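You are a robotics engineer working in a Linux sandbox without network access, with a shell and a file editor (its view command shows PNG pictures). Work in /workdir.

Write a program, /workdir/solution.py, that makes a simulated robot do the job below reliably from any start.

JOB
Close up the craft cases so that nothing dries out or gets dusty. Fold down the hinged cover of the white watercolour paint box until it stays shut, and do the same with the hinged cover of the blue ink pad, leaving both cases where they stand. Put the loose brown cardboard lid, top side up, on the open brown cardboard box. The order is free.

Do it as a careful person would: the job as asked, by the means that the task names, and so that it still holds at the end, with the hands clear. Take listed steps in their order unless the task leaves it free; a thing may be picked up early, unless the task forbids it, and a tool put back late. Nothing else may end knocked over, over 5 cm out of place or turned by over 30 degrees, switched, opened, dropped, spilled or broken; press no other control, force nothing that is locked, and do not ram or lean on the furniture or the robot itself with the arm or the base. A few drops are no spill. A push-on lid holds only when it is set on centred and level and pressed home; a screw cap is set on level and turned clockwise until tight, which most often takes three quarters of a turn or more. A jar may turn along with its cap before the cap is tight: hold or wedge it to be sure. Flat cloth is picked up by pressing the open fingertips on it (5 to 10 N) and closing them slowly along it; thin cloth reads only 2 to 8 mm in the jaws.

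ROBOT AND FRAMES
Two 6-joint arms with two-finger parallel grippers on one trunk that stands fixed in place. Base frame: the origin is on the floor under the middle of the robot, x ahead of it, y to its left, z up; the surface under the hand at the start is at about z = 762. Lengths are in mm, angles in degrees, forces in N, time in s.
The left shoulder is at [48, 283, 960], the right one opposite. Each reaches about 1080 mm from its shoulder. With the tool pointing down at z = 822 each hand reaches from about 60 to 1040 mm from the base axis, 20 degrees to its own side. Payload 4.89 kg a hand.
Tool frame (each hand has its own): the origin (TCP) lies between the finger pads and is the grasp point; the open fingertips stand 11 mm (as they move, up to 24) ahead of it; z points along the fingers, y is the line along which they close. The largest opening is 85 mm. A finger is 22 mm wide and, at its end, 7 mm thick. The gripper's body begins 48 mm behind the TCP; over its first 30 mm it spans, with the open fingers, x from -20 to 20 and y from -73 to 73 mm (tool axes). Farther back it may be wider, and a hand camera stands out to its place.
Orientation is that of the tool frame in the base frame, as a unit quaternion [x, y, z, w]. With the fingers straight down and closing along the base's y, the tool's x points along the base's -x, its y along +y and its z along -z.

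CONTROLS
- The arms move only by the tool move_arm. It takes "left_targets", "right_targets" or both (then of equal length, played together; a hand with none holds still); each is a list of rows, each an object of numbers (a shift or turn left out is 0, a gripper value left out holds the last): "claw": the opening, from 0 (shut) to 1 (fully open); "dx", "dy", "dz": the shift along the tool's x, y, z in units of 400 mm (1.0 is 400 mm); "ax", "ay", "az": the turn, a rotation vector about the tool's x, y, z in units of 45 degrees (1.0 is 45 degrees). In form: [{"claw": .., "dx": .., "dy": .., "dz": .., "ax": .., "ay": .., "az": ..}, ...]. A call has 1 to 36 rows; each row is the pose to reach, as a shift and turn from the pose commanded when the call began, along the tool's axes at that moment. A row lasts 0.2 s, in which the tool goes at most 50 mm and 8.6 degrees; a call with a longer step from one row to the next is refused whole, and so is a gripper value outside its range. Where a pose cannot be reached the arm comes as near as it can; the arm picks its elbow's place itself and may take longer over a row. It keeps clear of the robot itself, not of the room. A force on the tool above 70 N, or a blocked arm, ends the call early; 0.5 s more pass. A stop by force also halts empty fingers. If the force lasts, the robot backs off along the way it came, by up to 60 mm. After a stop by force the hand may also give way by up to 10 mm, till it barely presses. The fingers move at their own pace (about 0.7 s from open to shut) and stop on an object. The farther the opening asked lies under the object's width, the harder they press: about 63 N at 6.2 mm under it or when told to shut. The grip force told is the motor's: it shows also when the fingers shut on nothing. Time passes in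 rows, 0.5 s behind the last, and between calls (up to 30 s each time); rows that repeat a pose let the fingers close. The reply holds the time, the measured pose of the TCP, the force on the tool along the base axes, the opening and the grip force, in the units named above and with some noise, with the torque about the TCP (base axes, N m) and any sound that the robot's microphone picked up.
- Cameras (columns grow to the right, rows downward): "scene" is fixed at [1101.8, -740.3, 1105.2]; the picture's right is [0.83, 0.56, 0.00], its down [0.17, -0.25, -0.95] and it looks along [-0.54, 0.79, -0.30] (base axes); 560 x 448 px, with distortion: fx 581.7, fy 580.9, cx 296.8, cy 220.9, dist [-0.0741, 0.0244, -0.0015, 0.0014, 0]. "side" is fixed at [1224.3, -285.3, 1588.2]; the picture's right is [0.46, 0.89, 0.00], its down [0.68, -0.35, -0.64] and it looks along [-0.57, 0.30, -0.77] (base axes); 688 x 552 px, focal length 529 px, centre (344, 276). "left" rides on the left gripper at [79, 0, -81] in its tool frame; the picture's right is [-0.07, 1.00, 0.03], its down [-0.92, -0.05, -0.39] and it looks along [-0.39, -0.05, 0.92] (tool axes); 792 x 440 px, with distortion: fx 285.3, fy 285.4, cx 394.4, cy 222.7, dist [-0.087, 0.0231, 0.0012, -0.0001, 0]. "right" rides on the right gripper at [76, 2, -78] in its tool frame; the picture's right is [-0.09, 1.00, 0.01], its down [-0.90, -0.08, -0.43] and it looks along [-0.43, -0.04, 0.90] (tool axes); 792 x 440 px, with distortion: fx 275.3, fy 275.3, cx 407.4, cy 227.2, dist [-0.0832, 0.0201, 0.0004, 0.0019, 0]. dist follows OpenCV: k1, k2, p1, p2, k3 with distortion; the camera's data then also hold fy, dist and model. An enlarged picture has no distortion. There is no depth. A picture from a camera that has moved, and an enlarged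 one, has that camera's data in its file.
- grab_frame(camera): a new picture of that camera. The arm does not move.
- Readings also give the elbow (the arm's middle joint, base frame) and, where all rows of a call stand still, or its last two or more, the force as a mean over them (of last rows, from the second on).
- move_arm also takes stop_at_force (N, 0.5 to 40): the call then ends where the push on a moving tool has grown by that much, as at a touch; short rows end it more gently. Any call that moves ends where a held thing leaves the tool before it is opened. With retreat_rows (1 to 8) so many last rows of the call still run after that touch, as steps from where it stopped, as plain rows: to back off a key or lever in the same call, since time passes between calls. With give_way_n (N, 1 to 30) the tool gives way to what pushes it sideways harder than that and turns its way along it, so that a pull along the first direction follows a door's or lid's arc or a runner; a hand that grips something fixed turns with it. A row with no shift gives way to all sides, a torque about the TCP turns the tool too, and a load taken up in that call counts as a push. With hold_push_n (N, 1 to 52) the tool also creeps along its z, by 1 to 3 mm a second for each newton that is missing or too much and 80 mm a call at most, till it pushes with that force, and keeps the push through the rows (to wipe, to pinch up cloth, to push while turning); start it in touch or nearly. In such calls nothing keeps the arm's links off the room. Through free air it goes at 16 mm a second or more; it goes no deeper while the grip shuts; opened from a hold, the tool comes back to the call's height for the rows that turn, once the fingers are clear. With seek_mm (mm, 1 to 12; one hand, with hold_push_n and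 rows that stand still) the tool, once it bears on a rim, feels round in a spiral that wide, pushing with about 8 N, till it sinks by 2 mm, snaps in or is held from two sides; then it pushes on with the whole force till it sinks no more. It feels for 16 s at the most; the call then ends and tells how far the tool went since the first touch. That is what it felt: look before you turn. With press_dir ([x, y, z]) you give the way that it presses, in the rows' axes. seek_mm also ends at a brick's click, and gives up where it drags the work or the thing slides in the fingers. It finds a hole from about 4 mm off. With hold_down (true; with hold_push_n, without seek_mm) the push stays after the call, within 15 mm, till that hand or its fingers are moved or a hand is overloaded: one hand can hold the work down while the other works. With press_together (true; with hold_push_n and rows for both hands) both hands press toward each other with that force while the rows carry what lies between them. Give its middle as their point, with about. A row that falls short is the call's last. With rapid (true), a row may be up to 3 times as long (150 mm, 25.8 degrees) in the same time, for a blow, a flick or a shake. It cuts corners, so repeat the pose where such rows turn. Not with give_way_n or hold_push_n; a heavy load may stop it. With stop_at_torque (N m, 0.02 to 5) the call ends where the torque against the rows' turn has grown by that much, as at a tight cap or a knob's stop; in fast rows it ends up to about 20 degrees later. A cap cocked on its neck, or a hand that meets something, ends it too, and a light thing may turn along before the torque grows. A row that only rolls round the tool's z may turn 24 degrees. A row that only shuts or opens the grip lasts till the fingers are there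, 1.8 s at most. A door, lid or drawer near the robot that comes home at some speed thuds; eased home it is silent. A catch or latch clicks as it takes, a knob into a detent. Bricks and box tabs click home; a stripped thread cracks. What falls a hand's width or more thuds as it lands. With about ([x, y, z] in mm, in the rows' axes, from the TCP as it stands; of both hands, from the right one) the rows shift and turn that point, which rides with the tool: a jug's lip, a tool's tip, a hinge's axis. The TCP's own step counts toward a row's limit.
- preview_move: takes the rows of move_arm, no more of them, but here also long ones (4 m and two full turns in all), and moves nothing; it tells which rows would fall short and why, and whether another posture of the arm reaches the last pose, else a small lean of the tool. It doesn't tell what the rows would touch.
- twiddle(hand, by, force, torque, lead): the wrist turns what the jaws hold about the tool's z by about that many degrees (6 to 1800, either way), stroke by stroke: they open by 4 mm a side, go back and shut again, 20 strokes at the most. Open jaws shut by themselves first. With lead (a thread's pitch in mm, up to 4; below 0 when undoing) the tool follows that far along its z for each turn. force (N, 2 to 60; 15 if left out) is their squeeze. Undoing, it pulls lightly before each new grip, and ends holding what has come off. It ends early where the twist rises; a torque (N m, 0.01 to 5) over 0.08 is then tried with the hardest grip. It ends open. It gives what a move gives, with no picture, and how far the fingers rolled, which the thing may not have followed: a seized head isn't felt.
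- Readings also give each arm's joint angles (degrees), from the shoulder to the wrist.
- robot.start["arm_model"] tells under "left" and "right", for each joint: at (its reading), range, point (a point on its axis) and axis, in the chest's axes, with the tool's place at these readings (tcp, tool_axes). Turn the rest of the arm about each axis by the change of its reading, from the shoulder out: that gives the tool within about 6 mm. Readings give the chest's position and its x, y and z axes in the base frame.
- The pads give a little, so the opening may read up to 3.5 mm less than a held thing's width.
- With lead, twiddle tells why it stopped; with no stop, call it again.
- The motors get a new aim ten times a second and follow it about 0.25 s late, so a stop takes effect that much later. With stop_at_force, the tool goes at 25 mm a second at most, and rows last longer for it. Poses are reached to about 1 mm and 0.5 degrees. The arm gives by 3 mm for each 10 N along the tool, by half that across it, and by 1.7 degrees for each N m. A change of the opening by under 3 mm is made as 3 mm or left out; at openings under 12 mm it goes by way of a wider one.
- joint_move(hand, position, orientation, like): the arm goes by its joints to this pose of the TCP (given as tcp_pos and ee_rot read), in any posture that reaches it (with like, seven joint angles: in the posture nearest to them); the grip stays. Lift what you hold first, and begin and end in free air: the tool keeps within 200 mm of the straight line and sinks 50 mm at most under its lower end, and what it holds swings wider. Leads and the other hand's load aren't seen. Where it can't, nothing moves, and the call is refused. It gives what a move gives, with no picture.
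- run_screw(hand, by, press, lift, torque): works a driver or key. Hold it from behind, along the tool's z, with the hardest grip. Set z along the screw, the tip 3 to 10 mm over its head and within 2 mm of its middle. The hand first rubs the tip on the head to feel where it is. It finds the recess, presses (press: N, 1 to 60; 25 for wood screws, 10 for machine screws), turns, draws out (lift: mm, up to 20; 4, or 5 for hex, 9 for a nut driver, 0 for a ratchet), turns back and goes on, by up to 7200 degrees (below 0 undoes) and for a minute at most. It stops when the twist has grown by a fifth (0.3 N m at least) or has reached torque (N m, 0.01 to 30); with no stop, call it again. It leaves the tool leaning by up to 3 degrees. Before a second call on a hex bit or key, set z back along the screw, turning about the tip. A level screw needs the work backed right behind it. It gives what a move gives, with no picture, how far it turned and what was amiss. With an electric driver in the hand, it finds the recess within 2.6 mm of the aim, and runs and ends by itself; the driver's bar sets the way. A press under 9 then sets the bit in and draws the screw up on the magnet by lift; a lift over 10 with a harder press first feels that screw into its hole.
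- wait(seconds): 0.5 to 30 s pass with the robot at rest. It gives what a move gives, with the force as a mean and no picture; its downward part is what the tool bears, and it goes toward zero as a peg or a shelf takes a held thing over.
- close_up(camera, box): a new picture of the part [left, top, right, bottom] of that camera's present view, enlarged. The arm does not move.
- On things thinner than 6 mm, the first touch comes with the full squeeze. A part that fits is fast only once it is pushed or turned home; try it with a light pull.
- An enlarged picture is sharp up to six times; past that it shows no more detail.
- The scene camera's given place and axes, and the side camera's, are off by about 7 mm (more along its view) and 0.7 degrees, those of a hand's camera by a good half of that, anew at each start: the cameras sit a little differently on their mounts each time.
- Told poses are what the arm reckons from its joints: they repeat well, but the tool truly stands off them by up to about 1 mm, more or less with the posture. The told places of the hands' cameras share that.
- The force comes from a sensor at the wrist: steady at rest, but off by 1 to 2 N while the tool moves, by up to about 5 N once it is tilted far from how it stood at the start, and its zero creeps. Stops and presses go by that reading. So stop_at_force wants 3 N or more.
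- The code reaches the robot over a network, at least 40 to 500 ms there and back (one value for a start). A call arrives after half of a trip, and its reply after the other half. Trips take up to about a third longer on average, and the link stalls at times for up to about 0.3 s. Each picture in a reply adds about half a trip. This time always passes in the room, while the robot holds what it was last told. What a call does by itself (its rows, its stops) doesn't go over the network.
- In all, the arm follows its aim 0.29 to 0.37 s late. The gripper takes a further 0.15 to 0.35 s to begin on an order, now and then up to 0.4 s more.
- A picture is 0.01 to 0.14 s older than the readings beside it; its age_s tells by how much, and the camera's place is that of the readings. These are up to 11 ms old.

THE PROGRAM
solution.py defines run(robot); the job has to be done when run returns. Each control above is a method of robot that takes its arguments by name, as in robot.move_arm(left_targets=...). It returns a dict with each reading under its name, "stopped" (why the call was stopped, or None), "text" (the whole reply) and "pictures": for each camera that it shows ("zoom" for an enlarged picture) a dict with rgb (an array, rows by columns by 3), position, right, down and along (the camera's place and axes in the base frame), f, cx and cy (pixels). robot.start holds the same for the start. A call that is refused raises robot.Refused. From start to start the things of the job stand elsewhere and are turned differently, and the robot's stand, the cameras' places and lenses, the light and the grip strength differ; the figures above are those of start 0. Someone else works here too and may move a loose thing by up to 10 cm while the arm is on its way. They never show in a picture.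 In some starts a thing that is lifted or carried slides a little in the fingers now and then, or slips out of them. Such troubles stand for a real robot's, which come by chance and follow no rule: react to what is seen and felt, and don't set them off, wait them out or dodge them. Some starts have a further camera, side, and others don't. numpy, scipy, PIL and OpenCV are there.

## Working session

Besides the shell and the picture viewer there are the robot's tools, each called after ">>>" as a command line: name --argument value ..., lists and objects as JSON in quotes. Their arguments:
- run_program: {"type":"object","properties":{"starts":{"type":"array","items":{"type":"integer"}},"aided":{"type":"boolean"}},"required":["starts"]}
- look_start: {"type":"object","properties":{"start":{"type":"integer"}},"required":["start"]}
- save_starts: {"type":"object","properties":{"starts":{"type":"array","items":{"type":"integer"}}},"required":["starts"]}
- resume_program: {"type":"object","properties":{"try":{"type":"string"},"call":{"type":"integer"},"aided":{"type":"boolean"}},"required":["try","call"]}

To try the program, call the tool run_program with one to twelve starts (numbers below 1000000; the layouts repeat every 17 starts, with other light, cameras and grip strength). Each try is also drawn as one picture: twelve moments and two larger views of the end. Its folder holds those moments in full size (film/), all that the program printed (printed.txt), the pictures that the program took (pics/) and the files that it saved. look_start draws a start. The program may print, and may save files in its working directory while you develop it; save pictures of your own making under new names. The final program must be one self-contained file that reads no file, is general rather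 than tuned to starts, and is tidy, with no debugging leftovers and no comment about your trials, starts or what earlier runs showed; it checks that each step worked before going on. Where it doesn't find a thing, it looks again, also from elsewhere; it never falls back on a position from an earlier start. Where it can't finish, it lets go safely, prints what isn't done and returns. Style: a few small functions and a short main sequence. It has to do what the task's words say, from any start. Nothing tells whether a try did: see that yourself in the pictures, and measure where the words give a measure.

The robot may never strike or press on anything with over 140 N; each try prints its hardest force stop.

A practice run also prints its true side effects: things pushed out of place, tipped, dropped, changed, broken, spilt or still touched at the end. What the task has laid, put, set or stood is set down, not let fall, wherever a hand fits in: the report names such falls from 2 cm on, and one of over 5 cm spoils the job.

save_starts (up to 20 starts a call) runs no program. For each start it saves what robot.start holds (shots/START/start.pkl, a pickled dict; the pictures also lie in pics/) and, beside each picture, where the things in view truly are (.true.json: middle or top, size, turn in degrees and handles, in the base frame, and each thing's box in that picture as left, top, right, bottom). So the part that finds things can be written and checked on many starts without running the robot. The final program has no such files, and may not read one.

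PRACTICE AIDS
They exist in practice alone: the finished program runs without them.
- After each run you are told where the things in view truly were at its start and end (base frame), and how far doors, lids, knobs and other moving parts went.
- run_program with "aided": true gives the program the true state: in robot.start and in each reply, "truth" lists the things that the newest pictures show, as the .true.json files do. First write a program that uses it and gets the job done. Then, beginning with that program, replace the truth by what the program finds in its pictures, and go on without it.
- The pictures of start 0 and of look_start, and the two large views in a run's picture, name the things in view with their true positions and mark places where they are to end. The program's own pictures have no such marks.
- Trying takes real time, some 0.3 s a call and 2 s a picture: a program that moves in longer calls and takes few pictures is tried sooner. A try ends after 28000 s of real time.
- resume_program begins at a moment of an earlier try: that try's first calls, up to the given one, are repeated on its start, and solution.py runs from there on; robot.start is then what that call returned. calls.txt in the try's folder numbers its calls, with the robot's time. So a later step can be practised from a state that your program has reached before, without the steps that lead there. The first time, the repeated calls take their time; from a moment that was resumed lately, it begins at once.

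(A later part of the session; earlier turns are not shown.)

>>> run_program --starts '[1,2,4,5,6,7,9,12,14,15]' --aided true

```text
start 1: the program ran to its end; ended at 148 s after 96 calls; force stops 0; side effects: none; picture: runs/011_start1/film.png
truly, at the start (base frame, mm): gift box lid middle [810.0, 596.0, 776.0], turned -128.0 degrees; gift box middle [714.0, 382.0, 788.0], turned -125.0 degrees; ink pad lid middle [873.0, -247.0, 811.0], turned to 100.2 degrees (shut 0.0, open 180.0); paint box lid middle [846.0, 1.0, 808.0], turned to 100.4 degrees (shut 0.0, open 180.0); ink pad middle [826.0, -252.0, 775.0], turned -85.0 degrees; paint box middle [803.0, -3.0, 774.0], turned -85.0 degrees
truly, at the end (base frame, mm): gift box lid middle [716.0, 384.0, 804.0], turned -125.0 degrees; gift box middle [716.0, 383.0, 788.0], turned -125.0 degrees; ink pad lid middle [830.0, -251.0, 782.0], turned to -0.0 degrees (shut 0.0, open 180.0); paint box lid middle [805.0, -3.0, 782.0], turned to -0.0 degrees (shut 0.0, open 180.0); ink pad middle [831.0, -251.0, 775.0], turned -85.0 degrees
truly, parts that move: ink pad lid turns from 0 (shut) to 180 (open) degrees: 100.2 at the start, -0 to 100.4 on the way, -0 at the end; paint box lid turns from 0 (shut) to 180 (open) degrees: 100.4 at the start, -0 to 101.6 on the way, -0 at the end; lamp head turns from -20 (shut) to 70 (open) degrees: 27.6 at the start, 27.6 to 27.6 on the way, 27.6 at the end; glue stick knob turns from 0 (shut) to 360 (open) degrees: -0 at the start, -0 to -0 on the way, -0 at the end; lamp switch turns from -12 (shut) to 12 (open) degrees: 12 at the start, 12 to 12 on the way, 12 at the end; peg's sprung half turns from 0 (shut) to 14 (open) degrees: -0 at the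 start, -0 to -0 on the way, -0 at the end; peg's sprung half turns from 0 (shut) to 14 (open) degrees: -0 at the start, -0 to -0 on the way, -0 at the end; peg's sprung half turns from 0 (shut) to 14 (open) degrees: -0 at the start, -0 to -0 on the way, -0 at the end

start 2: the program ran to its end; ended at 186 s after 98 calls; force stops 0; side effects: none; picture: runs/011_start2/film.png
truly, at the start (base frame, mm): gift box lid middle [704.0, 306.0, 777.0], turned -85.0 degrees; gift box middle [647.0, -20.0, 789.0], turned -177.0 degrees; ink pad lid middle [851.0, -276.0, 812.0], turned to 100.2 degrees (shut 0.0, open 180.0); paint box lid middle [823.0, -27.0, 806.0], turned to 100.2 degrees (shut 0.0, open 180.0); ink pad middle [804.0, -280.0, 776.0], turned -85.0 degrees; paint box middle [783.0, -30.0, 774.0], turned -85.0 degrees
truly, at the end (base frame, mm): gift box lid middle [698.0, 207.0, 777.0], turned -58.0 degrees; gift box middle [647.0, -20.0, 789.0], turned -177.0 degrees; ink pad lid middle [807.0, -279.0, 782.0], turned to -0.0 degrees (shut 0.0, open 180.0); paint box lid middle [787.0, -30.0, 781.0], turned to -0.0 degrees (shut 0.0, open 180.0); ink pad middle [808.0, -279.0, 776.0], turned -85.0 degrees
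truly, parts that move: ink pad lid turns from 0 (shut) to 180 (open) degrees: 100.2 at the start, -0 to 102.2 on the way, -0 at the end; paint box lid turns from 0 (shut) to 180 (open) degrees: 100.2 at the start, -0 to 101.6 on the way, -0 at the end; peg's sprung half turns from 0 (shut) to 14 (open) degrees: -0 at the start, -0 to -0 on the way, -0 at the end; lamp head turns from -20 (shut) to 70 (open) degrees: 27.6 at the start, 27.6 to 27.6 on the way, 27.6 at the end; glue stick knob turns from 0 (shut) to 360 (open) degrees: -0 at the start, -0 to -0 on the way, -0 at the end; peg's sprung half turns from 0 (shut) to 14 (open) degrees: -0 at the start, -0 to -0 on the way, -0 at the end; peg's sprung half turns from 0 (shut) to 14 (open) degrees: -0 at the start, -0 to -0 on the way, -0 at the end; lamp switch turns from -12 (shut) to 12 (open) degrees: 12 at the start, 12 to 12 on the way, 12 at the end

start 4: the program ran to its end; ended at 179 s after 99 calls; force stops 0; side effects: none; picture: runs/011_start4/film.png
truly, at the start (base frame, mm): gift box lid middle [802.0, 303.0, 764.0], turned 9.0 degrees; gift box middle [780.0, 129.0, 776.0], turned -160.0 degrees; ink pad lid middle [813.0, -334.0, 799.0], turned to 100.2 degrees (shut 0.0, open 180.0); paint box lid middle [819.0, -84.0, 798.0], turned to 101.2 degrees (shut 0.0, open 180.0); ink pad middle [766.0, -333.0, 763.0], turned -91.0 degrees; paint box middle [772.0, -83.0, 762.0], turned -91.0 degrees; pen cap middle [904.0, 270.0, 762.0], turned -172.0 degrees; felt pen middle [897.0, 323.0, 762.0], turned -172.0 degrees
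truly, at the end (base frame, mm): gift box lid middle [782.0, 128.0, 792.0], turned 20.0 degrees; gift box middle [781.0, 128.0, 776.0], turned -160.0 degrees; ink pad lid middle [769.0, -333.0, 769.0], turned to -0.0 degrees (shut 0.0, open 180.0); paint box lid middle [775.0, -83.0, 772.0], turned to 3.2 degrees (shut 0.0, open 180.0); ink pad middle [770.0, -333.0, 763.0], turned -91.0 degrees; paint box middle [776.0, -83.0, 762.0], turned -91.0 degrees
truly, parts that move: ink pad lid turns from 0 (shut) to 180 (open) degrees: 100.2 at the start, -0 to 102 on the way, -0 at the end; paint box lid turns from 0 (shut) to 180 (open) degrees: 101.2 at the start, 3 to 102.1 on the way, 3.2 at the end; glue stick knob turns from 0 (shut) to 360 (open) degrees: -0 at the start, -0 to -0 on the way, -0 at the end; peg's sprung half turns from 0 (shut) to 14 (open) degrees: -0 at the start, -0 to -0 on the way, -0 at the end; lamp head turns from -20 (shut) to 70 (open) degrees: 27.6 at the start, 27.6 to 27.6 on the way, 27.6 at the end; peg's sprung half turns from 0 (shut) to 14 (open) degrees: -0 at the start, -0 to -0 on the way, -0 at the end; peg's sprung half turns from 0 (shut) to 14 (open) degrees: -0 at the start, -0 to -0 on the way, -0 at the end; lamp switch turns from -12 (shut) to 12 (open) degrees: 12 at the start, 12 to 12 on the way, 12 at the end

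start 5: the program ran to its end; ended at 173 s after 100 calls; force stops 0; side effects: none; picture: runs/011_start5/film.png
truly, at the start (base frame, mm): gift box lid middle [631.0, 419.0, 775.0], turned 3.0 degrees; gift box middle [741.0, 208.0, 787.0], turned 82.0 degrees; ink pad lid middle [797.0, -325.0, 810.0], turned to 100.2 degrees (shut 0.0, open 180.0); paint box lid middle [785.0, -75.0, 804.0], turned to 100.2 degrees (shut 0.0, open 180.0); ink pad middle [750.0, -326.0, 774.0], turned -89.0 degrees; paint box middle [744.0, -76.0, 772.0], turned -89.0 degrees; pen cap middle [861.0, 282.0, 773.0], turned -170.0 degrees; felt pen middle [851.0, 335.0, 773.0], turned -170.0 degrees; glue cap middle [970.0, -391.0, 841.0], turned -89.0 degrees; peg's sprung half middle [960.0, 286.0, 777.0], turned to -0.0 degrees (shut 0.0, open 14.0); clothes peg middle [959.0, 292.0, 771.0], turned -82.0 degrees; glue stick middle [970.0, -391.0, 810.0], turned -89.0 degrees; paper circle middle [907.0, -473.0, 767.0], its own corners [[887.0, -454.0, 767.0], [888.0, -492.0, 767.0], [926.0, -491.0, 767.0], [925.0, -453.0, 767.0]], 100% lying open
truly, at the end (base frame, mm): gift box lid middle [739.0, 206.0, 803.0], turned -98.0 degrees; gift box middle [739.0, 206.0, 787.0], turned 82.0 degrees; ink pad lid middle [752.0, -327.0, 780.0], turned to -0.0 degrees (shut 0.0, open 180.0); paint box lid middle [749.0, -76.0, 781.0], turned to 3.7 degrees (shut 0.0, open 180.0); ink pad middle [753.0, -327.0, 774.0], turned -89.0 degrees; paint box middle [749.0, -76.0, 772.0], turned -89.0 degrees; felt pen middle [851.0, 335.0, 773.0], turned -170.0 degrees; pen cap middle [861.0, 282.0, 773.0], turned -170.0 degrees
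truly, parts that move: ink pad lid turns from 0 (shut) to 180 (open) degrees: 100.2 at the start, -0 to 101.1 on the way, -0 at the end; paint box lid turns from 0 (shut) to 180 (open) degrees: 100.2 at the start, 3.5 to 100.2 on the way, 3.7 at the end; peg's sprung half turns from 0 (shut) to 14 (open) degrees: -0 at the start, -0 to -0 on the way, -0 at the end; glue stick knob turns from 0 (shut) to 360 (open) degrees: -0 at the start, -0 to -0 on the way, -0 at the end; lamp switch turns from -12 (shut) to 12 (open) degrees: 12 at the start, 12 to 12 on the way, 12 at the end

start 6: the program ran to its end; ended at 155 s after 94 calls; force stops 0; side effects: none; picture: runs/011_start6/film.png
truly, at the start (base frame, mm): gift box lid middle [744.0, 450.0, 774.0], turned -176.0 degrees; gift box middle [609.0, 86.0, 786.0], turned -110.0 degrees; ink pad lid middle [810.0, -237.0, 809.0], turned to 100.2 degrees (shut 0.0, open 180.0); paint box lid middle [798.0, 13.0, 807.0], turned to 100.6 degrees (shut 0.0, open 180.0); pen cap middle [864.0, 371.0, 772.0], turned -169.0 degrees; ink pad middle [763.0, -239.0, 773.0], turned -88.0 degrees; felt pen middle [853.0, 424.0, 772.0], turned -169.0 degrees; paint box middle [753.0, 11.0, 772.0], turned -88.0 degrees; peg's sprung half middle [927.0, 409.0, 777.0], turned to -0.0 degrees (shut 0.0, open 14.0); clothes peg middle [923.0, 413.0, 770.0], turned -49.0 degrees; paper strip middle [1007.0, 271.0, 767.0], its own corners [[1144.0, 325.0, 767.0], [862.0, 243.0, 767.0], [870.0, 218.0, 766.0], [1151.0, 299.0, 767.0]], 100% lying open; paper strip middle [1008.0, 253.0, 767.0], its own corners [[1151.0, 289.0, 767.0], [859.0, 240.0, 767.0], [865.0, 214.0, 769.0], [1158.0, 263.0, 767.0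]], 100% lying open; paper strip middle [1014.0, 244.0, 767.0], its own corners [[1162.0, 258.0, 767.0], [865.0, 251.0, 768.0], [866.0, 226.0, 768.0], [1163.0, 236.0, 767.0]], 100% lying open; paper strip middle [1015.0, 217.0, 767.0], its own corners [[1163.0, 234.0, 767.0], [866.0, 225.0, 767.0], [867.0, 199.0, 767.0], [1164.0, 208.0, 767.0]], 100% lying open; paper strip middle [1013.0, 180.0, 767.0], its own corners [[1162.0, 174.0, 768.0], [868.0, 212.0, 768.0], [864.0, 185.0, 767.0], [1158.0, 148.0, 768.0]], 100% lying open; paper strip middle [1016.0, 189.0, 767.0], its own corners [[1164.0, 206.0, 769.0], [867.0, 196.0, 767.0], [868.0, 170.0, 767.0], [1164.0, 184.0, 769.0]], 100% lying open
truly, at the end (base frame, mm): gift box lid middle [605.0, 86.0, 802.0], turned 70.0 degrees; gift box middle [604.0, 86.0, 786.0], turned -110.0 degrees; ink pad lid middle [766.0, -239.0, 779.0], turned to -0.0 degrees (shut 0.0, open 180.0); paint box lid middle [757.0, 11.0, 780.0], turned to -0.0 degrees (shut 0.0, open 180.0); ink pad middle [767.0, -239.0, 773.0], turned -87.0 degrees
truly, parts that move: ink pad lid turns from 0 (shut) to 180 (open) degrees: 100.2 at the start, -0 to 100.5 on the way, -0 at the end; paint box lid turns from 0 (shut) to 180 (open) degrees: 100.6 at the start, -0 to 100.6 on the way, -0 at the end; peg's sprung half turns from 0 (shut) to 14 (open) degrees: -0 at the start, -0 to -0 on the way, -0 at the end; lamp head turns from -20 (shut) to 70 (open) degrees: 27.6 at the start, 27.6 to 27.6 on the way, 27.6 at the end; glue stick knob turns from 0 (shut) to 360 (open) degrees: -0 at the start, -0 to -0 on the way, -0 at the end; peg's sprung half turns from 0 (shut) to 14 (open) degrees: -0 at the start, -0 to -0 on the way, -0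 at the end; peg's sprung half turns from 0 (shut) to 14 (open) degrees: -0 at the start, -0 to -0 on the way, -0 at the end; lamp switch turns from -12 (shut) to 12 (open) degrees: 12 at the start, 12 to 12 on the way, 12 at the end

start 7: the program ran to its end; ended at 158 s after 96 calls; force stops 0; side effects: none; picture: runs/011_start7/film.png
truly, at the start (base frame, mm): gift box lid middle [586.0, 379.0, 764.0], turned -62.0 degrees; gift box middle [639.0, 82.0, 776.0], turned 87.0 degrees; ink pad lid middle [831.0, -191.0, 799.0], turned to 100.2 degrees (shut 0.0, open 180.0); paint box lid middle [799.0, 57.0, 797.0], turned to 100.5 degrees (shut 0.0, open 180.0); ink pad middle [785.0, -197.0, 763.0], turned -83.0 degrees; glue cap middle [1009.0, -240.0, 830.0], turned -83.0 degrees; paper circle middle [954.0, -327.0, 756.0], its own corners [[933.0, -311.0, 756.0], [938.0, -348.0, 756.0], [976.0, -344.0, 756.0], [971.0, -306.0, 756.0]], 100% lying open; glue stick middle [1009.0, -240.0, 799.0], turned -83.0 degrees; paint box middle [754.0, 51.0, 762.0], turned -83.0 degrees; glue stick knob middle [1009.0, -240.0, 762.0], turned to -0.0 degrees (shut 0.0, open 360.0); pen cap middle [835.0, 419.0, 762.0], turned -164.0 degrees; paper slip middle [959.0, -448.0, 756.0], its own corners [[913.0, -403.0, 756.0], [933.0, -506.0, 756.0], [1005.0, -492.0, 756.0], [985.0, -389.0, 756.0]], 100% lying open; felt pen middle [820.0, 471.0, 762.0], turned -164.0 degrees; paper strip middle [1035.0, -61.0, 756.0], its own corners [[1113.0, 67.0, 757.0], [938.0, -174.0, 757.0], [959.0, -190.0, 757.0], [1133.0, 52.0, 757.0]], 100% lying open
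truly, at the end (base frame, mm): gift box lid middle [638.0, 80.0, 792.0], turned -93.0 degrees; gift box middle [638.0, 80.0, 776.0], turned 87.0 degrees; ink pad lid middle [786.0, -196.0, 769.0], turned to -0.0 degrees (shut 0.0, open 180.0); paint box lid middle [756.0, 52.0, 769.0], turned to -0.0 degrees (shut 0.0, open 180.0); ink pad middle [787.0, -196.0, 763.0], turned -83.0 degrees; paint box middle [757.0, 52.0, 762.0], turned -83.0 degrees; pen cap middle [835.0, 419.0, 762.0], turned -164.0 degrees; felt pen middle [820.0, 471.0, 762.0], turned -164.0 degrees
truly, parts that move: ink pad lid turns from 0 (shut) to 180 (open) degrees: 100.2 at the start, -0 to 100.9 on the way, -0 at the end; paint box lid turns from 0 (shut) to 180 (open) degrees: 100.5 at the start, -0 to 102.1 on the way, -0 at the end; glue stick knob turns from 0 (shut) to 360 (open) degrees: -0 at the start, -0 to -0 on the way, -0 at the end; peg's sprung half turns from 0 (shut) to 14 (open) degrees: -0 at the start, -0 to -0 on the way, -0 at the end; peg's sprung half turns from 0 (shut) to 14 (open) degrees: -0 at the start, -0 to -0 on the way, -0 at the end; lamp head turns from -20 (shut) to 70 (open) degrees: 27.6 at the start, 27.6 to 27.6 on the way, 27.6 at the end; peg's sprung half turns from 0 (shut) to 14 (open) degrees: -0 at the start, -0 to -0 on the way, -0 at the end

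start 9: the program ran to its end; ended at 159 s after 99 calls; force stops 0; side effects: box lid broken; picture: runs/011_start9/film.png
truly, at the start (base frame, mm): gift box lid middle [733.0, 422.0, 768.0], turned 2.0 degrees; gift box middle [804.0, 106.0, 780.0], turned -16.0 degrees; ink pad lid middle [775.0, -387.0, 803.0], turned to 100.2 degrees (shut 0.0, open 180.0); paint box lid middle [792.0, -138.0, 800.0], turned to 100.5 degrees (shut 0.0, open 180.0); ink pad middle [729.0, -383.0, 767.0], turned -94.0 degrees; paper circle middle [870.0, -545.0, 760.0], its own corners [[852.0, -524.0, 760.0], [849.0, -562.0, 760.0], [887.0, -565.0, 760.0], [890.0, -527.0, 760.0]], 100% lying open; glue cap middle [941.0, -470.0, 834.0], turned -94.0 degrees; glue stick middle [941.0, -470.0, 803.0], turned -94.0 degrees; paper slip middle [850.0, -664.0, 760.0], its own corners [[814.0, -611.0, 760.0], [813.0, -716.0, 760.0], [887.0, -717.0, 760.0], [888.0, -612.0, 760.0]], 100% lying open; glue stick knob middle [941.0, -470.0, 766.0], turned to -0.0 degrees (shut 0.0, open 360.0); paint box middle [748.0, -134.0, 766.0], turned -94.0 degrees
truly, at the end (base frame, mm): gift box lid middle [733.0, 421.0, 768.0], turned 2.0 degrees; gift box middle [804.0, 106.0, 780.0], turned -16.0 degrees; ink pad lid middle [733.0, -384.0, 773.0], turned to -0.0 degrees (shut 0.0, open 180.0); paint box lid middle [751.0, -135.0, 773.0], turned to -0.0 degrees (shut 0.0, open 180.0); ink pad middle [734.0, -384.0, 767.0], turned -95.0 degrees; paint box middle [752.0, -135.0, 766.0], turned -94.0 degrees
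truly, parts that move: ink pad lid turns from 0 (shut) to 180 (open) degrees: 100.2 at the start, -0 to 100.2 on the way, -0 at the end; paint box lid turns from 0 (shut) to 180 (open) degrees: 100.5 at the start, -0 to 100.6 on the way, -0 at the end; glue stick knob turns from 0 (shut) to 360 (open) degrees: -0 at the start, -0 to -0 on the way, -0 at the end; lamp head turns from -20 (shut) to 70 (open) degrees: 27.6 at the start, 27.6 to 27.6 on the way, 27.6 at the end; peg's sprung half turns from 0 (shut) to 14 (open) degrees: -0 at the start, -0 to -0 on the way, -0 at the end; peg's sprung half turns from 0 (shut) to 14 (open) degrees: -0 at the start, -0 to -0 on the way, -0 at the end; peg's sprung half turns from 0 (shut) to 14 (open) degrees: -0 at the start, -0 to -0 on the way, -0 at the end; lamp switch turns from -12 (shut) to 12 (open) degrees: 12 at the start, 12 to 12 on the way, 12 at the end

start 12: the program ran to its end; ended at 152 s after 99 calls; force stops 0; side effects: none; picture: runs/011_start12/film.png
truly, at the start (base frame, mm): gift box lid middle [699.0, 158.0, 764.0], turned 152.0 degrees; gift box middle [612.0, -79.0, 776.0], turned 27.0 degrees; ink pad lid middle [773.0, -371.0, 799.0], turned to 100.2 degrees (shut 0.0, open 180.0); paint box lid middle [780.0, -121.0, 795.0], turned to 100.3 degrees (shut 0.0, open 180.0); ink pad middle [727.0, -369.0, 763.0], turned -93.0 degrees; paint box middle [738.0, -119.0, 762.0], turned -93.0 degrees; glue cap middle [941.0, -448.0, 830.0], turned -93.0 degrees; paper circle middle [873.0, -525.0, 756.0], its own corners [[855.0, -506.0, 756.0], [853.0, -544.0, 756.0], [891.0, -545.0, 756.0], [893.0, -507.0, 756.0]], 100% lying open
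truly, at the end (base frame, mm): gift box lid middle [616.0, -79.0, 792.0], turned -153.0 degrees; gift box middle [615.0, -80.0, 776.0], turned 27.0 degrees; ink pad lid middle [729.0, -369.0, 770.0], turned to -0.0 degrees (shut 0.0, open 180.0); paint box lid middle [741.0, -120.0, 771.0], turned to 3.5 degrees (shut 0.0, open 180.0); ink pad middle [730.0, -369.0, 763.0], turned -92.0 degrees; paint box middle [742.0, -120.0, 762.0], turned -92.0 degrees
truly, parts that move: ink pad lid turns from 0 (shut) to 180 (open) degrees: 100.2 at the start, -0 to 101.6 on the way, -0 at the end; paint box lid turns from 0 (shut) to 180 (open) degrees: 100.3 at the start, 3.4 to 101.4 on the way, 3.5 at the end; glue stick knob turns from 0 (shut) to 360 (open) degrees: -0 at the start, -0 to -0 on the way, -0 at the end; peg's sprung half turns from 0 (shut) to 14 (open) degrees: -0 at the start, -0 to -0 on the way, -0 at the end; lamp head turns from -20 (shut) to 70 (open) degrees: 27.6 at the start, 27.6 to 27.6 on the way, 27.6 at the end

start 14: the program ran to its end; ended at 143 s after 94 calls; force stops 0; side effects: none; picture: runs/011_start14/film.png
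truly, at the start (base frame, mm): gift box lid middle [640.0, 603.0, 763.0], turned -117.0 degrees; gift box middle [551.0, 238.0, 775.0], turned -166.0 degrees; ink pad lid middle [794.0, -195.0, 798.0], turned to 100.2 degrees (shut 0.0, open 180.0); paint box lid middle [770.0, 54.0, 793.0], turned to 100.2 degrees (shut 0.0, open 180.0); ink pad middle [748.0, -198.0, 762.0], turned -86.0 degrees; pen cap middle [827.0, 415.0, 761.0], turned -167.0 degrees; felt pen middle [814.0, 467.0, 761.0], turned -167.0 degrees; paint box middle [729.0, 51.0, 760.0], turned -86.0 degrees; peg's sprung half middle [931.0, 474.0, 767.0], turned to -0.0 degrees (shut 0.0, open 14.0); clothes peg middle [929.0, 480.0, 760.0], turned -75.0 degrees
truly, at the end (base frame, mm): gift box lid middle [553.0, 236.0, 791.0], turned -166.0 degrees; gift box middle [553.0, 237.0, 775.0], turned -166.0 degrees; ink pad lid middle [750.0, -198.0, 768.0], turned to -0.0 degrees (shut 0.0, open 180.0); paint box lid middle [731.0, 51.0, 768.0], turned to -0.0 degrees (shut 0.0, open 180.0); ink pad middle [751.0, -198.0, 762.0], turned -86.0 degrees; paint box middle [732.0, 51.0, 760.0], turned -86.0 degrees; pen cap middle [827.0, 415.0, 761.0], turned -167.0 degrees; felt pen middle [814.0, 467.0, 761.0], turned -167.0 degrees
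truly, parts that move: ink pad lid turns from 0 (shut) to 180 (open) degrees: 100.2 at the start, -0 to 100.2 on the way, -0 at the end; paint box lid turns from 0 (shut) to 180 (open) degrees: 100.2 at the start, -0 to 101.8 on the way, -0 at the end; peg's sprung half turns from 0 (shut) to 14 (open) degrees: -0 at the start, -0 to -0 on the way, -0 at the end; lamp head turns from -20 (shut) to 70 (open) degrees: 27.6 at the start, 27.6 to 27.6 on the way, 27.6 at the end; glue stick knob turns from 0 (shut) to 360 (open) degrees: -0 at the start, -0 to -0 on the way, -0 at the end; peg's sprung half turns from 0 (shut) to 14 (open) degrees: -0 at the start, -0 to -0 on the way, -0 at the end; peg's sprung half turns from 0 (shut) to 14 (open) degrees: -0 at the start, -0 to -0 on the way, -0 at the end; lamp switch turns from -12 (shut) to 12 (open) degrees: 12 at the start, 12 to 12 on the way, 12 at the end

start 15: the program ran to its end; ended at 177 s after 98 calls; force stops 0; side effects: none; picture: runs/011_start15/film.png
truly, at the start (base frame, mm): gift box lid middle [793.0, 414.0, 777.0], turned 85.0 degrees; gift box middle [665.0, 72.0, 789.0], turned -62.0 degrees; ink pad lid middle [791.0, -345.0, 812.0], turned to 100.2 degrees (shut 0.0, open 180.0); paint box lid middle [800.0, -95.0, 808.0], turned to 100.3 degrees (shut 0.0, open 180.0); ink pad middle [745.0, -342.0, 776.0], turned -93.0 degrees; pen cap middle [900.0, 256.0, 775.0], turned -174.0 degrees; felt pen middle [894.0, 310.0, 775.0], turned -174.0 degrees; paint box middle [757.0, -93.0, 774.0], turned -93.0 degrees
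truly, at the end (base frame, mm): gift box lid middle [665.0, 68.0, 805.0], turned -62.0 degrees; gift box middle [665.0, 68.0, 789.0], turned -62.0 degrees; ink pad lid middle [749.0, -343.0, 782.0], turned to -0.0 degrees (shut 0.0, open 180.0); paint box lid middle [759.0, -93.0, 782.0], turned to -0.0 degrees (shut 0.0, open 180.0); ink pad middle [751.0, -343.0, 776.0], turned -93.0 degrees; paint box middle [760.0, -93.0, 774.0], turned -93.0 degrees
truly, parts that move: ink pad lid turns from 0 (shut) to 180 (open) degrees: 100.2 at the start, -0 to 102.3 on the way, -0 at the end; paint box lid turns from 0 (shut) to 180 (open) degrees: 100.3 at the start, -0 to 101.6 on the way, -0 at the end; glue stick knob turns from 0 (shut) to 360 (open) degrees: -0 at the start, -0 to -0 on the way, -0 at the end; peg's sprung half turns from 0 (shut) to 14 (open) degrees: -0 at the start, -0 to -0 on the way, -0 at the end; lamp head turns from -20 (shut) to 70 (open) degrees: 27.6 at the start, 27.6 to 27.6 on the way, 27.6 at the end; peg's sprung half turns from 0 (shut) to 14 (open) degrees: -0 at the start, -0 to -0 on the way, -0 at the end; peg's sprung half turns from 0 (shut) to 14 (open) degrees: -0 at the start, -0 to -0 on the way, -0 at the end; lamp switch turns from -12 (shut) to 12 (open) degrees: 12 at the start, 12 to 12 on the way, 12 at the end
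```

```bash
cd /workdir && ls && ls -d runs/* && cat collect.py
```

```text
aid.py
base.py
collect.py
lib2.py
mont.py
pics
runs
shots
solution.py
start0
truth.py
v
runs/002_start0
runs/003_start0
runs/004_start0
runs/005_start0
runs/005_start1
runs/006_start0
runs/006_start1
runs/008_start11
runs/008_start8
runs/009_start11
runs/010_start11
runs/011_start1
runs/011_start12
runs/011_start14
runs/011_start15
runs/011_start2
runs/011_start4
runs/011_start5
runs/011_start6
runs/011_start7
runs/011_start9
import numpy as np, cv2, pickle
from scipy.spatial.transform import Rotation as Rot
np.set_printoptions(precision=1, suppress=True)
UP = np.array([0.0, 0.0, 1.0])
def log(*a): print(*a, file=open('log.txt', 'a'))
def turn(axis, deg): return Rot.from_rotvec(np.asarray(axis, float) * deg, degrees=True).as_matrix()
def down(yaw): return turn(UP, yaw) @ np.diag([-1.0, 1.0, -1.0])
def wrap(a, period=360.0): return (a + period / 2) % period - period / 2
DATA = []
TRUTH = {}
class Hand:
    def __init__(s, robot, side):
        s.robot, s.side = robot, side
        s.take(robot.start)
        s.aim = s.pos, s.rot
        cam = robot.start['pictures'][side]
        s.eye = s.rot.T @ (cam['position'] - s.pos)
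        s.base = np.add(robot.start['arm_model'][side]['point'][0], robot.start['chest position'])
    def take(s, r):
        s.r = r
        s.pos = np.array(r[s.side + '_tcp_pos'], float); s.rot = Rot.from_quat(r[s.side + '_ee_rot']).as_matrix()
        TRUTH.update({t['name']: t for t in r.get('truth', [])})
    def move(s, *poses, step=40.0, claw=None, **kw):
        p0, R0 = s.aim; pts = []
        for p, R in poses:
            p = np.array(p, float); rv = Rot.from_matrix(R0.T @ R).as_rotvec(degrees=True)
            n = max(1, int(np.ceil(max(np.linalg.norm(p - p0) / step, np.linalg.norm(rv) / min(8, step)))))
            pts += [(p0 + (p - p0) * k / n, R0 @ turn(rv, k / n)) for k in range(1, n + 1)]
            p0, R0 = p, R
        for i in range(0, len(pts), 36):
            p0, R0 = s.aim; rows = []
            for p, R in pts[i:i + 36]:
                v = [*R0.T @ (p - p0) / 400, *Rot.from_matrix(R0.T @ R).as_rotvec(degrees=True) / 45]
                rows.append(dict(zip(('dx', 'dy', 'dz', 'ax', 'ay', 'az'), map(float, v)), **({} if claw is None else {'claw': claw / 85})))
            s.take(s.robot.move_arm(**{s.side + '_targets': rows}, **kw))
            s.aim = (s.pos, s.rot) if s.r['stopped'] else (p, R)
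            if np.linalg.norm(s.pos - s.aim[0]) > 3 or 'out of reach' in s.r['text']:
                log('SHORT', s.pos, p, [k for k in s.r if len(k) > 25 and 'joints allow' not in k]); s.aim = (s.pos, s.rot)
            if s.r['stopped']: break
    def say(s, tag):
        r = s.r
        log(tag, r['time'], s.pos, 'err', s.pos - s.aim[0], Rot.from_matrix(s.rot @ s.aim[1].T).as_rotvec(degrees=True), 'F', r[s.side + '_contact_force'], 'open', r[s.side + '_opening'], r[s.side + '_finger_force'], (r['stopped'] or '')[10:58], r.get('heard', ''))
    def snap(s, tag, box=None):
        r = s.robot.grab_frame(camera=s.side) if box is None else s.robot.close_up(camera=s.side, box=box)
        TRUTH.update({t['name']: t for t in r.get('truth', [])})
        cam = next(iter(r['pictures'].values()))
        DATA.append(dict(tag=tag, side=s.side, cam=cam, pos=s.pos, rot=s.rot, opening=s.r[s.side + '_opening'], truth=dict(TRUTH)))
    def bearing(s, p): return np.degrees(np.arctan2(p[1] - s.base[1], p[0] - s.base[0]))
    def view(s, p, d, yaw, pitch):
        R = down(yaw) @ turn([0, 1, 0], pitch)
        sight = R @ turn([0, 1, 0], -15) @ UP
        s.move(s.lean((p - d * sight - R @ s.eye, R), p), claw=85)
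    def lean(s, pose, pivot):
        axis = turn(UP, s.bearing(pivot))[:, 1]
        for a in range(0, 45, 2):
            T = turn(axis, -a); p, R = pivot + T @ (pose[0] - pivot), T @ pose[1]
            w = p - 242 * R[:, 2] - s.base
            if np.hypot(np.sqrt(w[0] ** 2 + w[1] ** 2 - 134 ** 2) - 100, w[2]) < 800: break
        return p, R
def tr(tag, *names):
    log('     ', tag, [(TRUTH[n]['centre'], TRUTH[n].get('yaw'), TRUTH[n].get('tilt', TRUTH[n].get('now'))) for n in names])

def main(robot):
    L, R = Hand(robot, 'left'), Hand(robot, 'right')
    R.move(([680, -400, 1090], down(0))); R.snap('survey')
    L.move(([720, 120, 1090], down(0))); L.snap('survey')
    L.move(([680, 450, 1090], down(0))); L.snap('survey')
    R.move(([600, -100, 1090], down(0))); R.snap('survey')
    for n in ['ink pad', 'paint box']:
        for d, yaw, pitch in [(200, -90, 15), (200, 0, -15), (230, 90, 15)]:
            c = np.array(TRUTH[n]['centre']) + [15, 0, 55]
            R.view(c, d, R.bearing(c) + yaw, pitch); R.snap(n + ' cal')
        def spot(th, r, t):
            a = np.radians(th)
            return piv + r * (-np.cos(a) * u + np.sin(a) * UP) + t * (np.sin(a) * u + np.cos(a) * UP)
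        def pose(th, back=0):
            Rr = turn(v, th - 17 - 90) @ R0
            return spot(th, D - 1, 4) + (8 - back) * Rr[:, 2], Rr
        for back in (80, 45):
            t = TRUTH[n + ' lid']; piv = np.array(t['pivot']); v = np.array(t['axis']); v /= np.linalg.norm(v); u = np.cross(v, UP)
            D = TRUTH[n]['size'][1]; R0 = down(np.degrees(np.arctan2(u[1], u[0])) + 90)
            R.move(R.lean(pose(t['now'], back), pose(t['now'], back)[0]), claw=45)
        R.snap(n + ' over'); tr('before', n, n + ' lid')
        R.move(pose(t['now']), step=5, stop_at_force=4); R.say('in')
        R.move(R.aim, claw=12.5)
        R.move(*[pose(th) for th in np.linspace(t['now'], 60, 9)], step=3, stop_at_force=6); R.say('bent'); tr('bent', n, n + ' lid')
        R.move(R.aim, claw=25)
        R.move(pose(60, 50), step=10); tr('out', n, n + ' lid')
        tip = lambda th: R.lean((spot(th, D - 14, 8) + 7 * u + 24 * UP, R0), spot(th, D - 14, 8))
        R.move((tip(75)[0] + 20 * UP, tip(75)[1]), claw=0)
        R.move(*[tip(th) for th in range(75, 10, -10)], step=5, stop_at_force=6); R.say('swept'); tr('swept', n, n + ' lid')
        p = spot(0, D - 14, 8) + 24 * UP
        R.move((p + 60 * UP, R0)); R.snap(n + ' swept')
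        R.move((p + 12 * UP, R0))
        for f in (12, 25, 40):
            R.move((p - 18 * UP, R0), step=2, stop_at_force=f); R.say(('press', f)); tr(R.pos[2] - TRUTH[n]['foot_top_z'][0], n, n + ' lid')
            if TRUTH[n + ' lid']['now'] < 1: break
        R.move((p + 80 * UP, R0)); R.snap(n + ' shut')
    R.move(([600, -400, 1000], down(0)))
    for n in ('gift box', 'gift box lid'):
        for d, yaw, pitch in [(250, 90, 15), (170, 0, -15), (200, -90, 15)][::1 if n == 'gift box' else -1]:
            c = np.array(TRUTH[n]['centre']); c[2] = TRUTH[n]['foot_top_z'][1]
            L.view(c, d + 30 * (pitch < 0), L.bearing(c) + yaw, pitch); L.snap(n + ' cal'); tr('cal', n)
    for h in (60, 22):
        lid, box = TRUTH['gift box lid'], TRUTH['gift box']
        c = np.array(lid['centre']); c[2] = lid['foot_top_z'][0] + 11 + 6
        yl = L.bearing(c) + wrap(lid['yaw'] - L.bearing(c), 180); Rl = down(yl)
        L.move((c + h * UP, Rl)); L.say('hover'); L.snap('pregrasp'); tr('', 'gift box lid')
    L.move((c - 10 * UP, Rl), step=3, stop_at_force=3); L.say('touch'); log('tip', L.pos[2] - lid['foot_top_z'][0])
    L.move((c, Rl))
    for o in np.arange(77.6, 75.9, -0.4):
        L.move(L.aim, claw=o + 4)
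        L.move(L.aim, claw=o); L.say(('grip', round(o, 1)))
        if L.r['left_finger_force'] > 3: break
    L.move((c + 48 * UP, Rl), step=10); L.say('lift'); L.snap('lifted'); tr('', 'gift box lid', 'gift box')
    for back in (35, 20):
        box = TRUTH['gift box']
        b = np.array(box['centre']); b[2] = c[2] + 40
        Rb = down(L.bearing(b) + wrap(box['yaw'] - L.bearing(b), 180))
        L.move((b + 8 * UP - back * Rb[:, 0], Rb), step=25); L.say('over'); L.snap('over box'); tr('', 'gift box lid', 'gift box')
    ex, ey = Rb[:, 0], Rb[:, 1]
    A = 51 * ex + 36 * ey - 17 * UP
    def tilted(f, off, dz):
        T = turn(np.cross(UP, ex), 5.5 * f) @ turn(np.cross(UP, ey), 7.5 * f)
        return b + A + off * (ex + ey) + dz * UP - T @ A, T @ Rb
    L.move(tilted(1, 4, 5), step=8); L.say('tilt')
    L.move(tilted(1, 4, -6), step=3, stop_at_force=3); L.say('dip'); tr('', 'gift box lid', 'gift box')
    L.move(tilted(1, -3, -6), step=2); L.say('hook'); tr('', 'gift box lid', 'gift box')
    L.move(tilted(1, -2, -6), tilted(0, -2, -6), step=2, stop_at_force=3); L.say('level'); tr('', 'gift box lid', 'gift box')
    p = L.aim[0]
    if PLAY:
        for e, nm in ((ex, 'x'), (ey, 'y')):
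            for d in (4, 5.5, 7, -2, -3.5, -5, 0):
                L.move((p + d * e, Rb), step=3)
                log('play', nm, d, np.subtract(TRUTH['gift box lid']['centre'], TRUTH['gift box']['centre']) @ e)
    L.move((p - 14 * UP, Rb), step=2, stop_at_force=3); L.say('home'); L.snap('home'); tr('', 'gift box lid', 'gift box')
    L.move(L.aim, claw=85)
    L.move((p + 80 * UP, Rb), step=15); L.snap('done'); tr('', 'gift box lid', 'gift box')
    L.move(([450, 300, 950], down(0))); R.move(([450, -300, 950], down(0)))
PLAY = False
def run(robot):
    try: main(robot)
    finally: pickle.dump(dict(start=robot.start, views=DATA), open('data.pkl', 'wb'))
```

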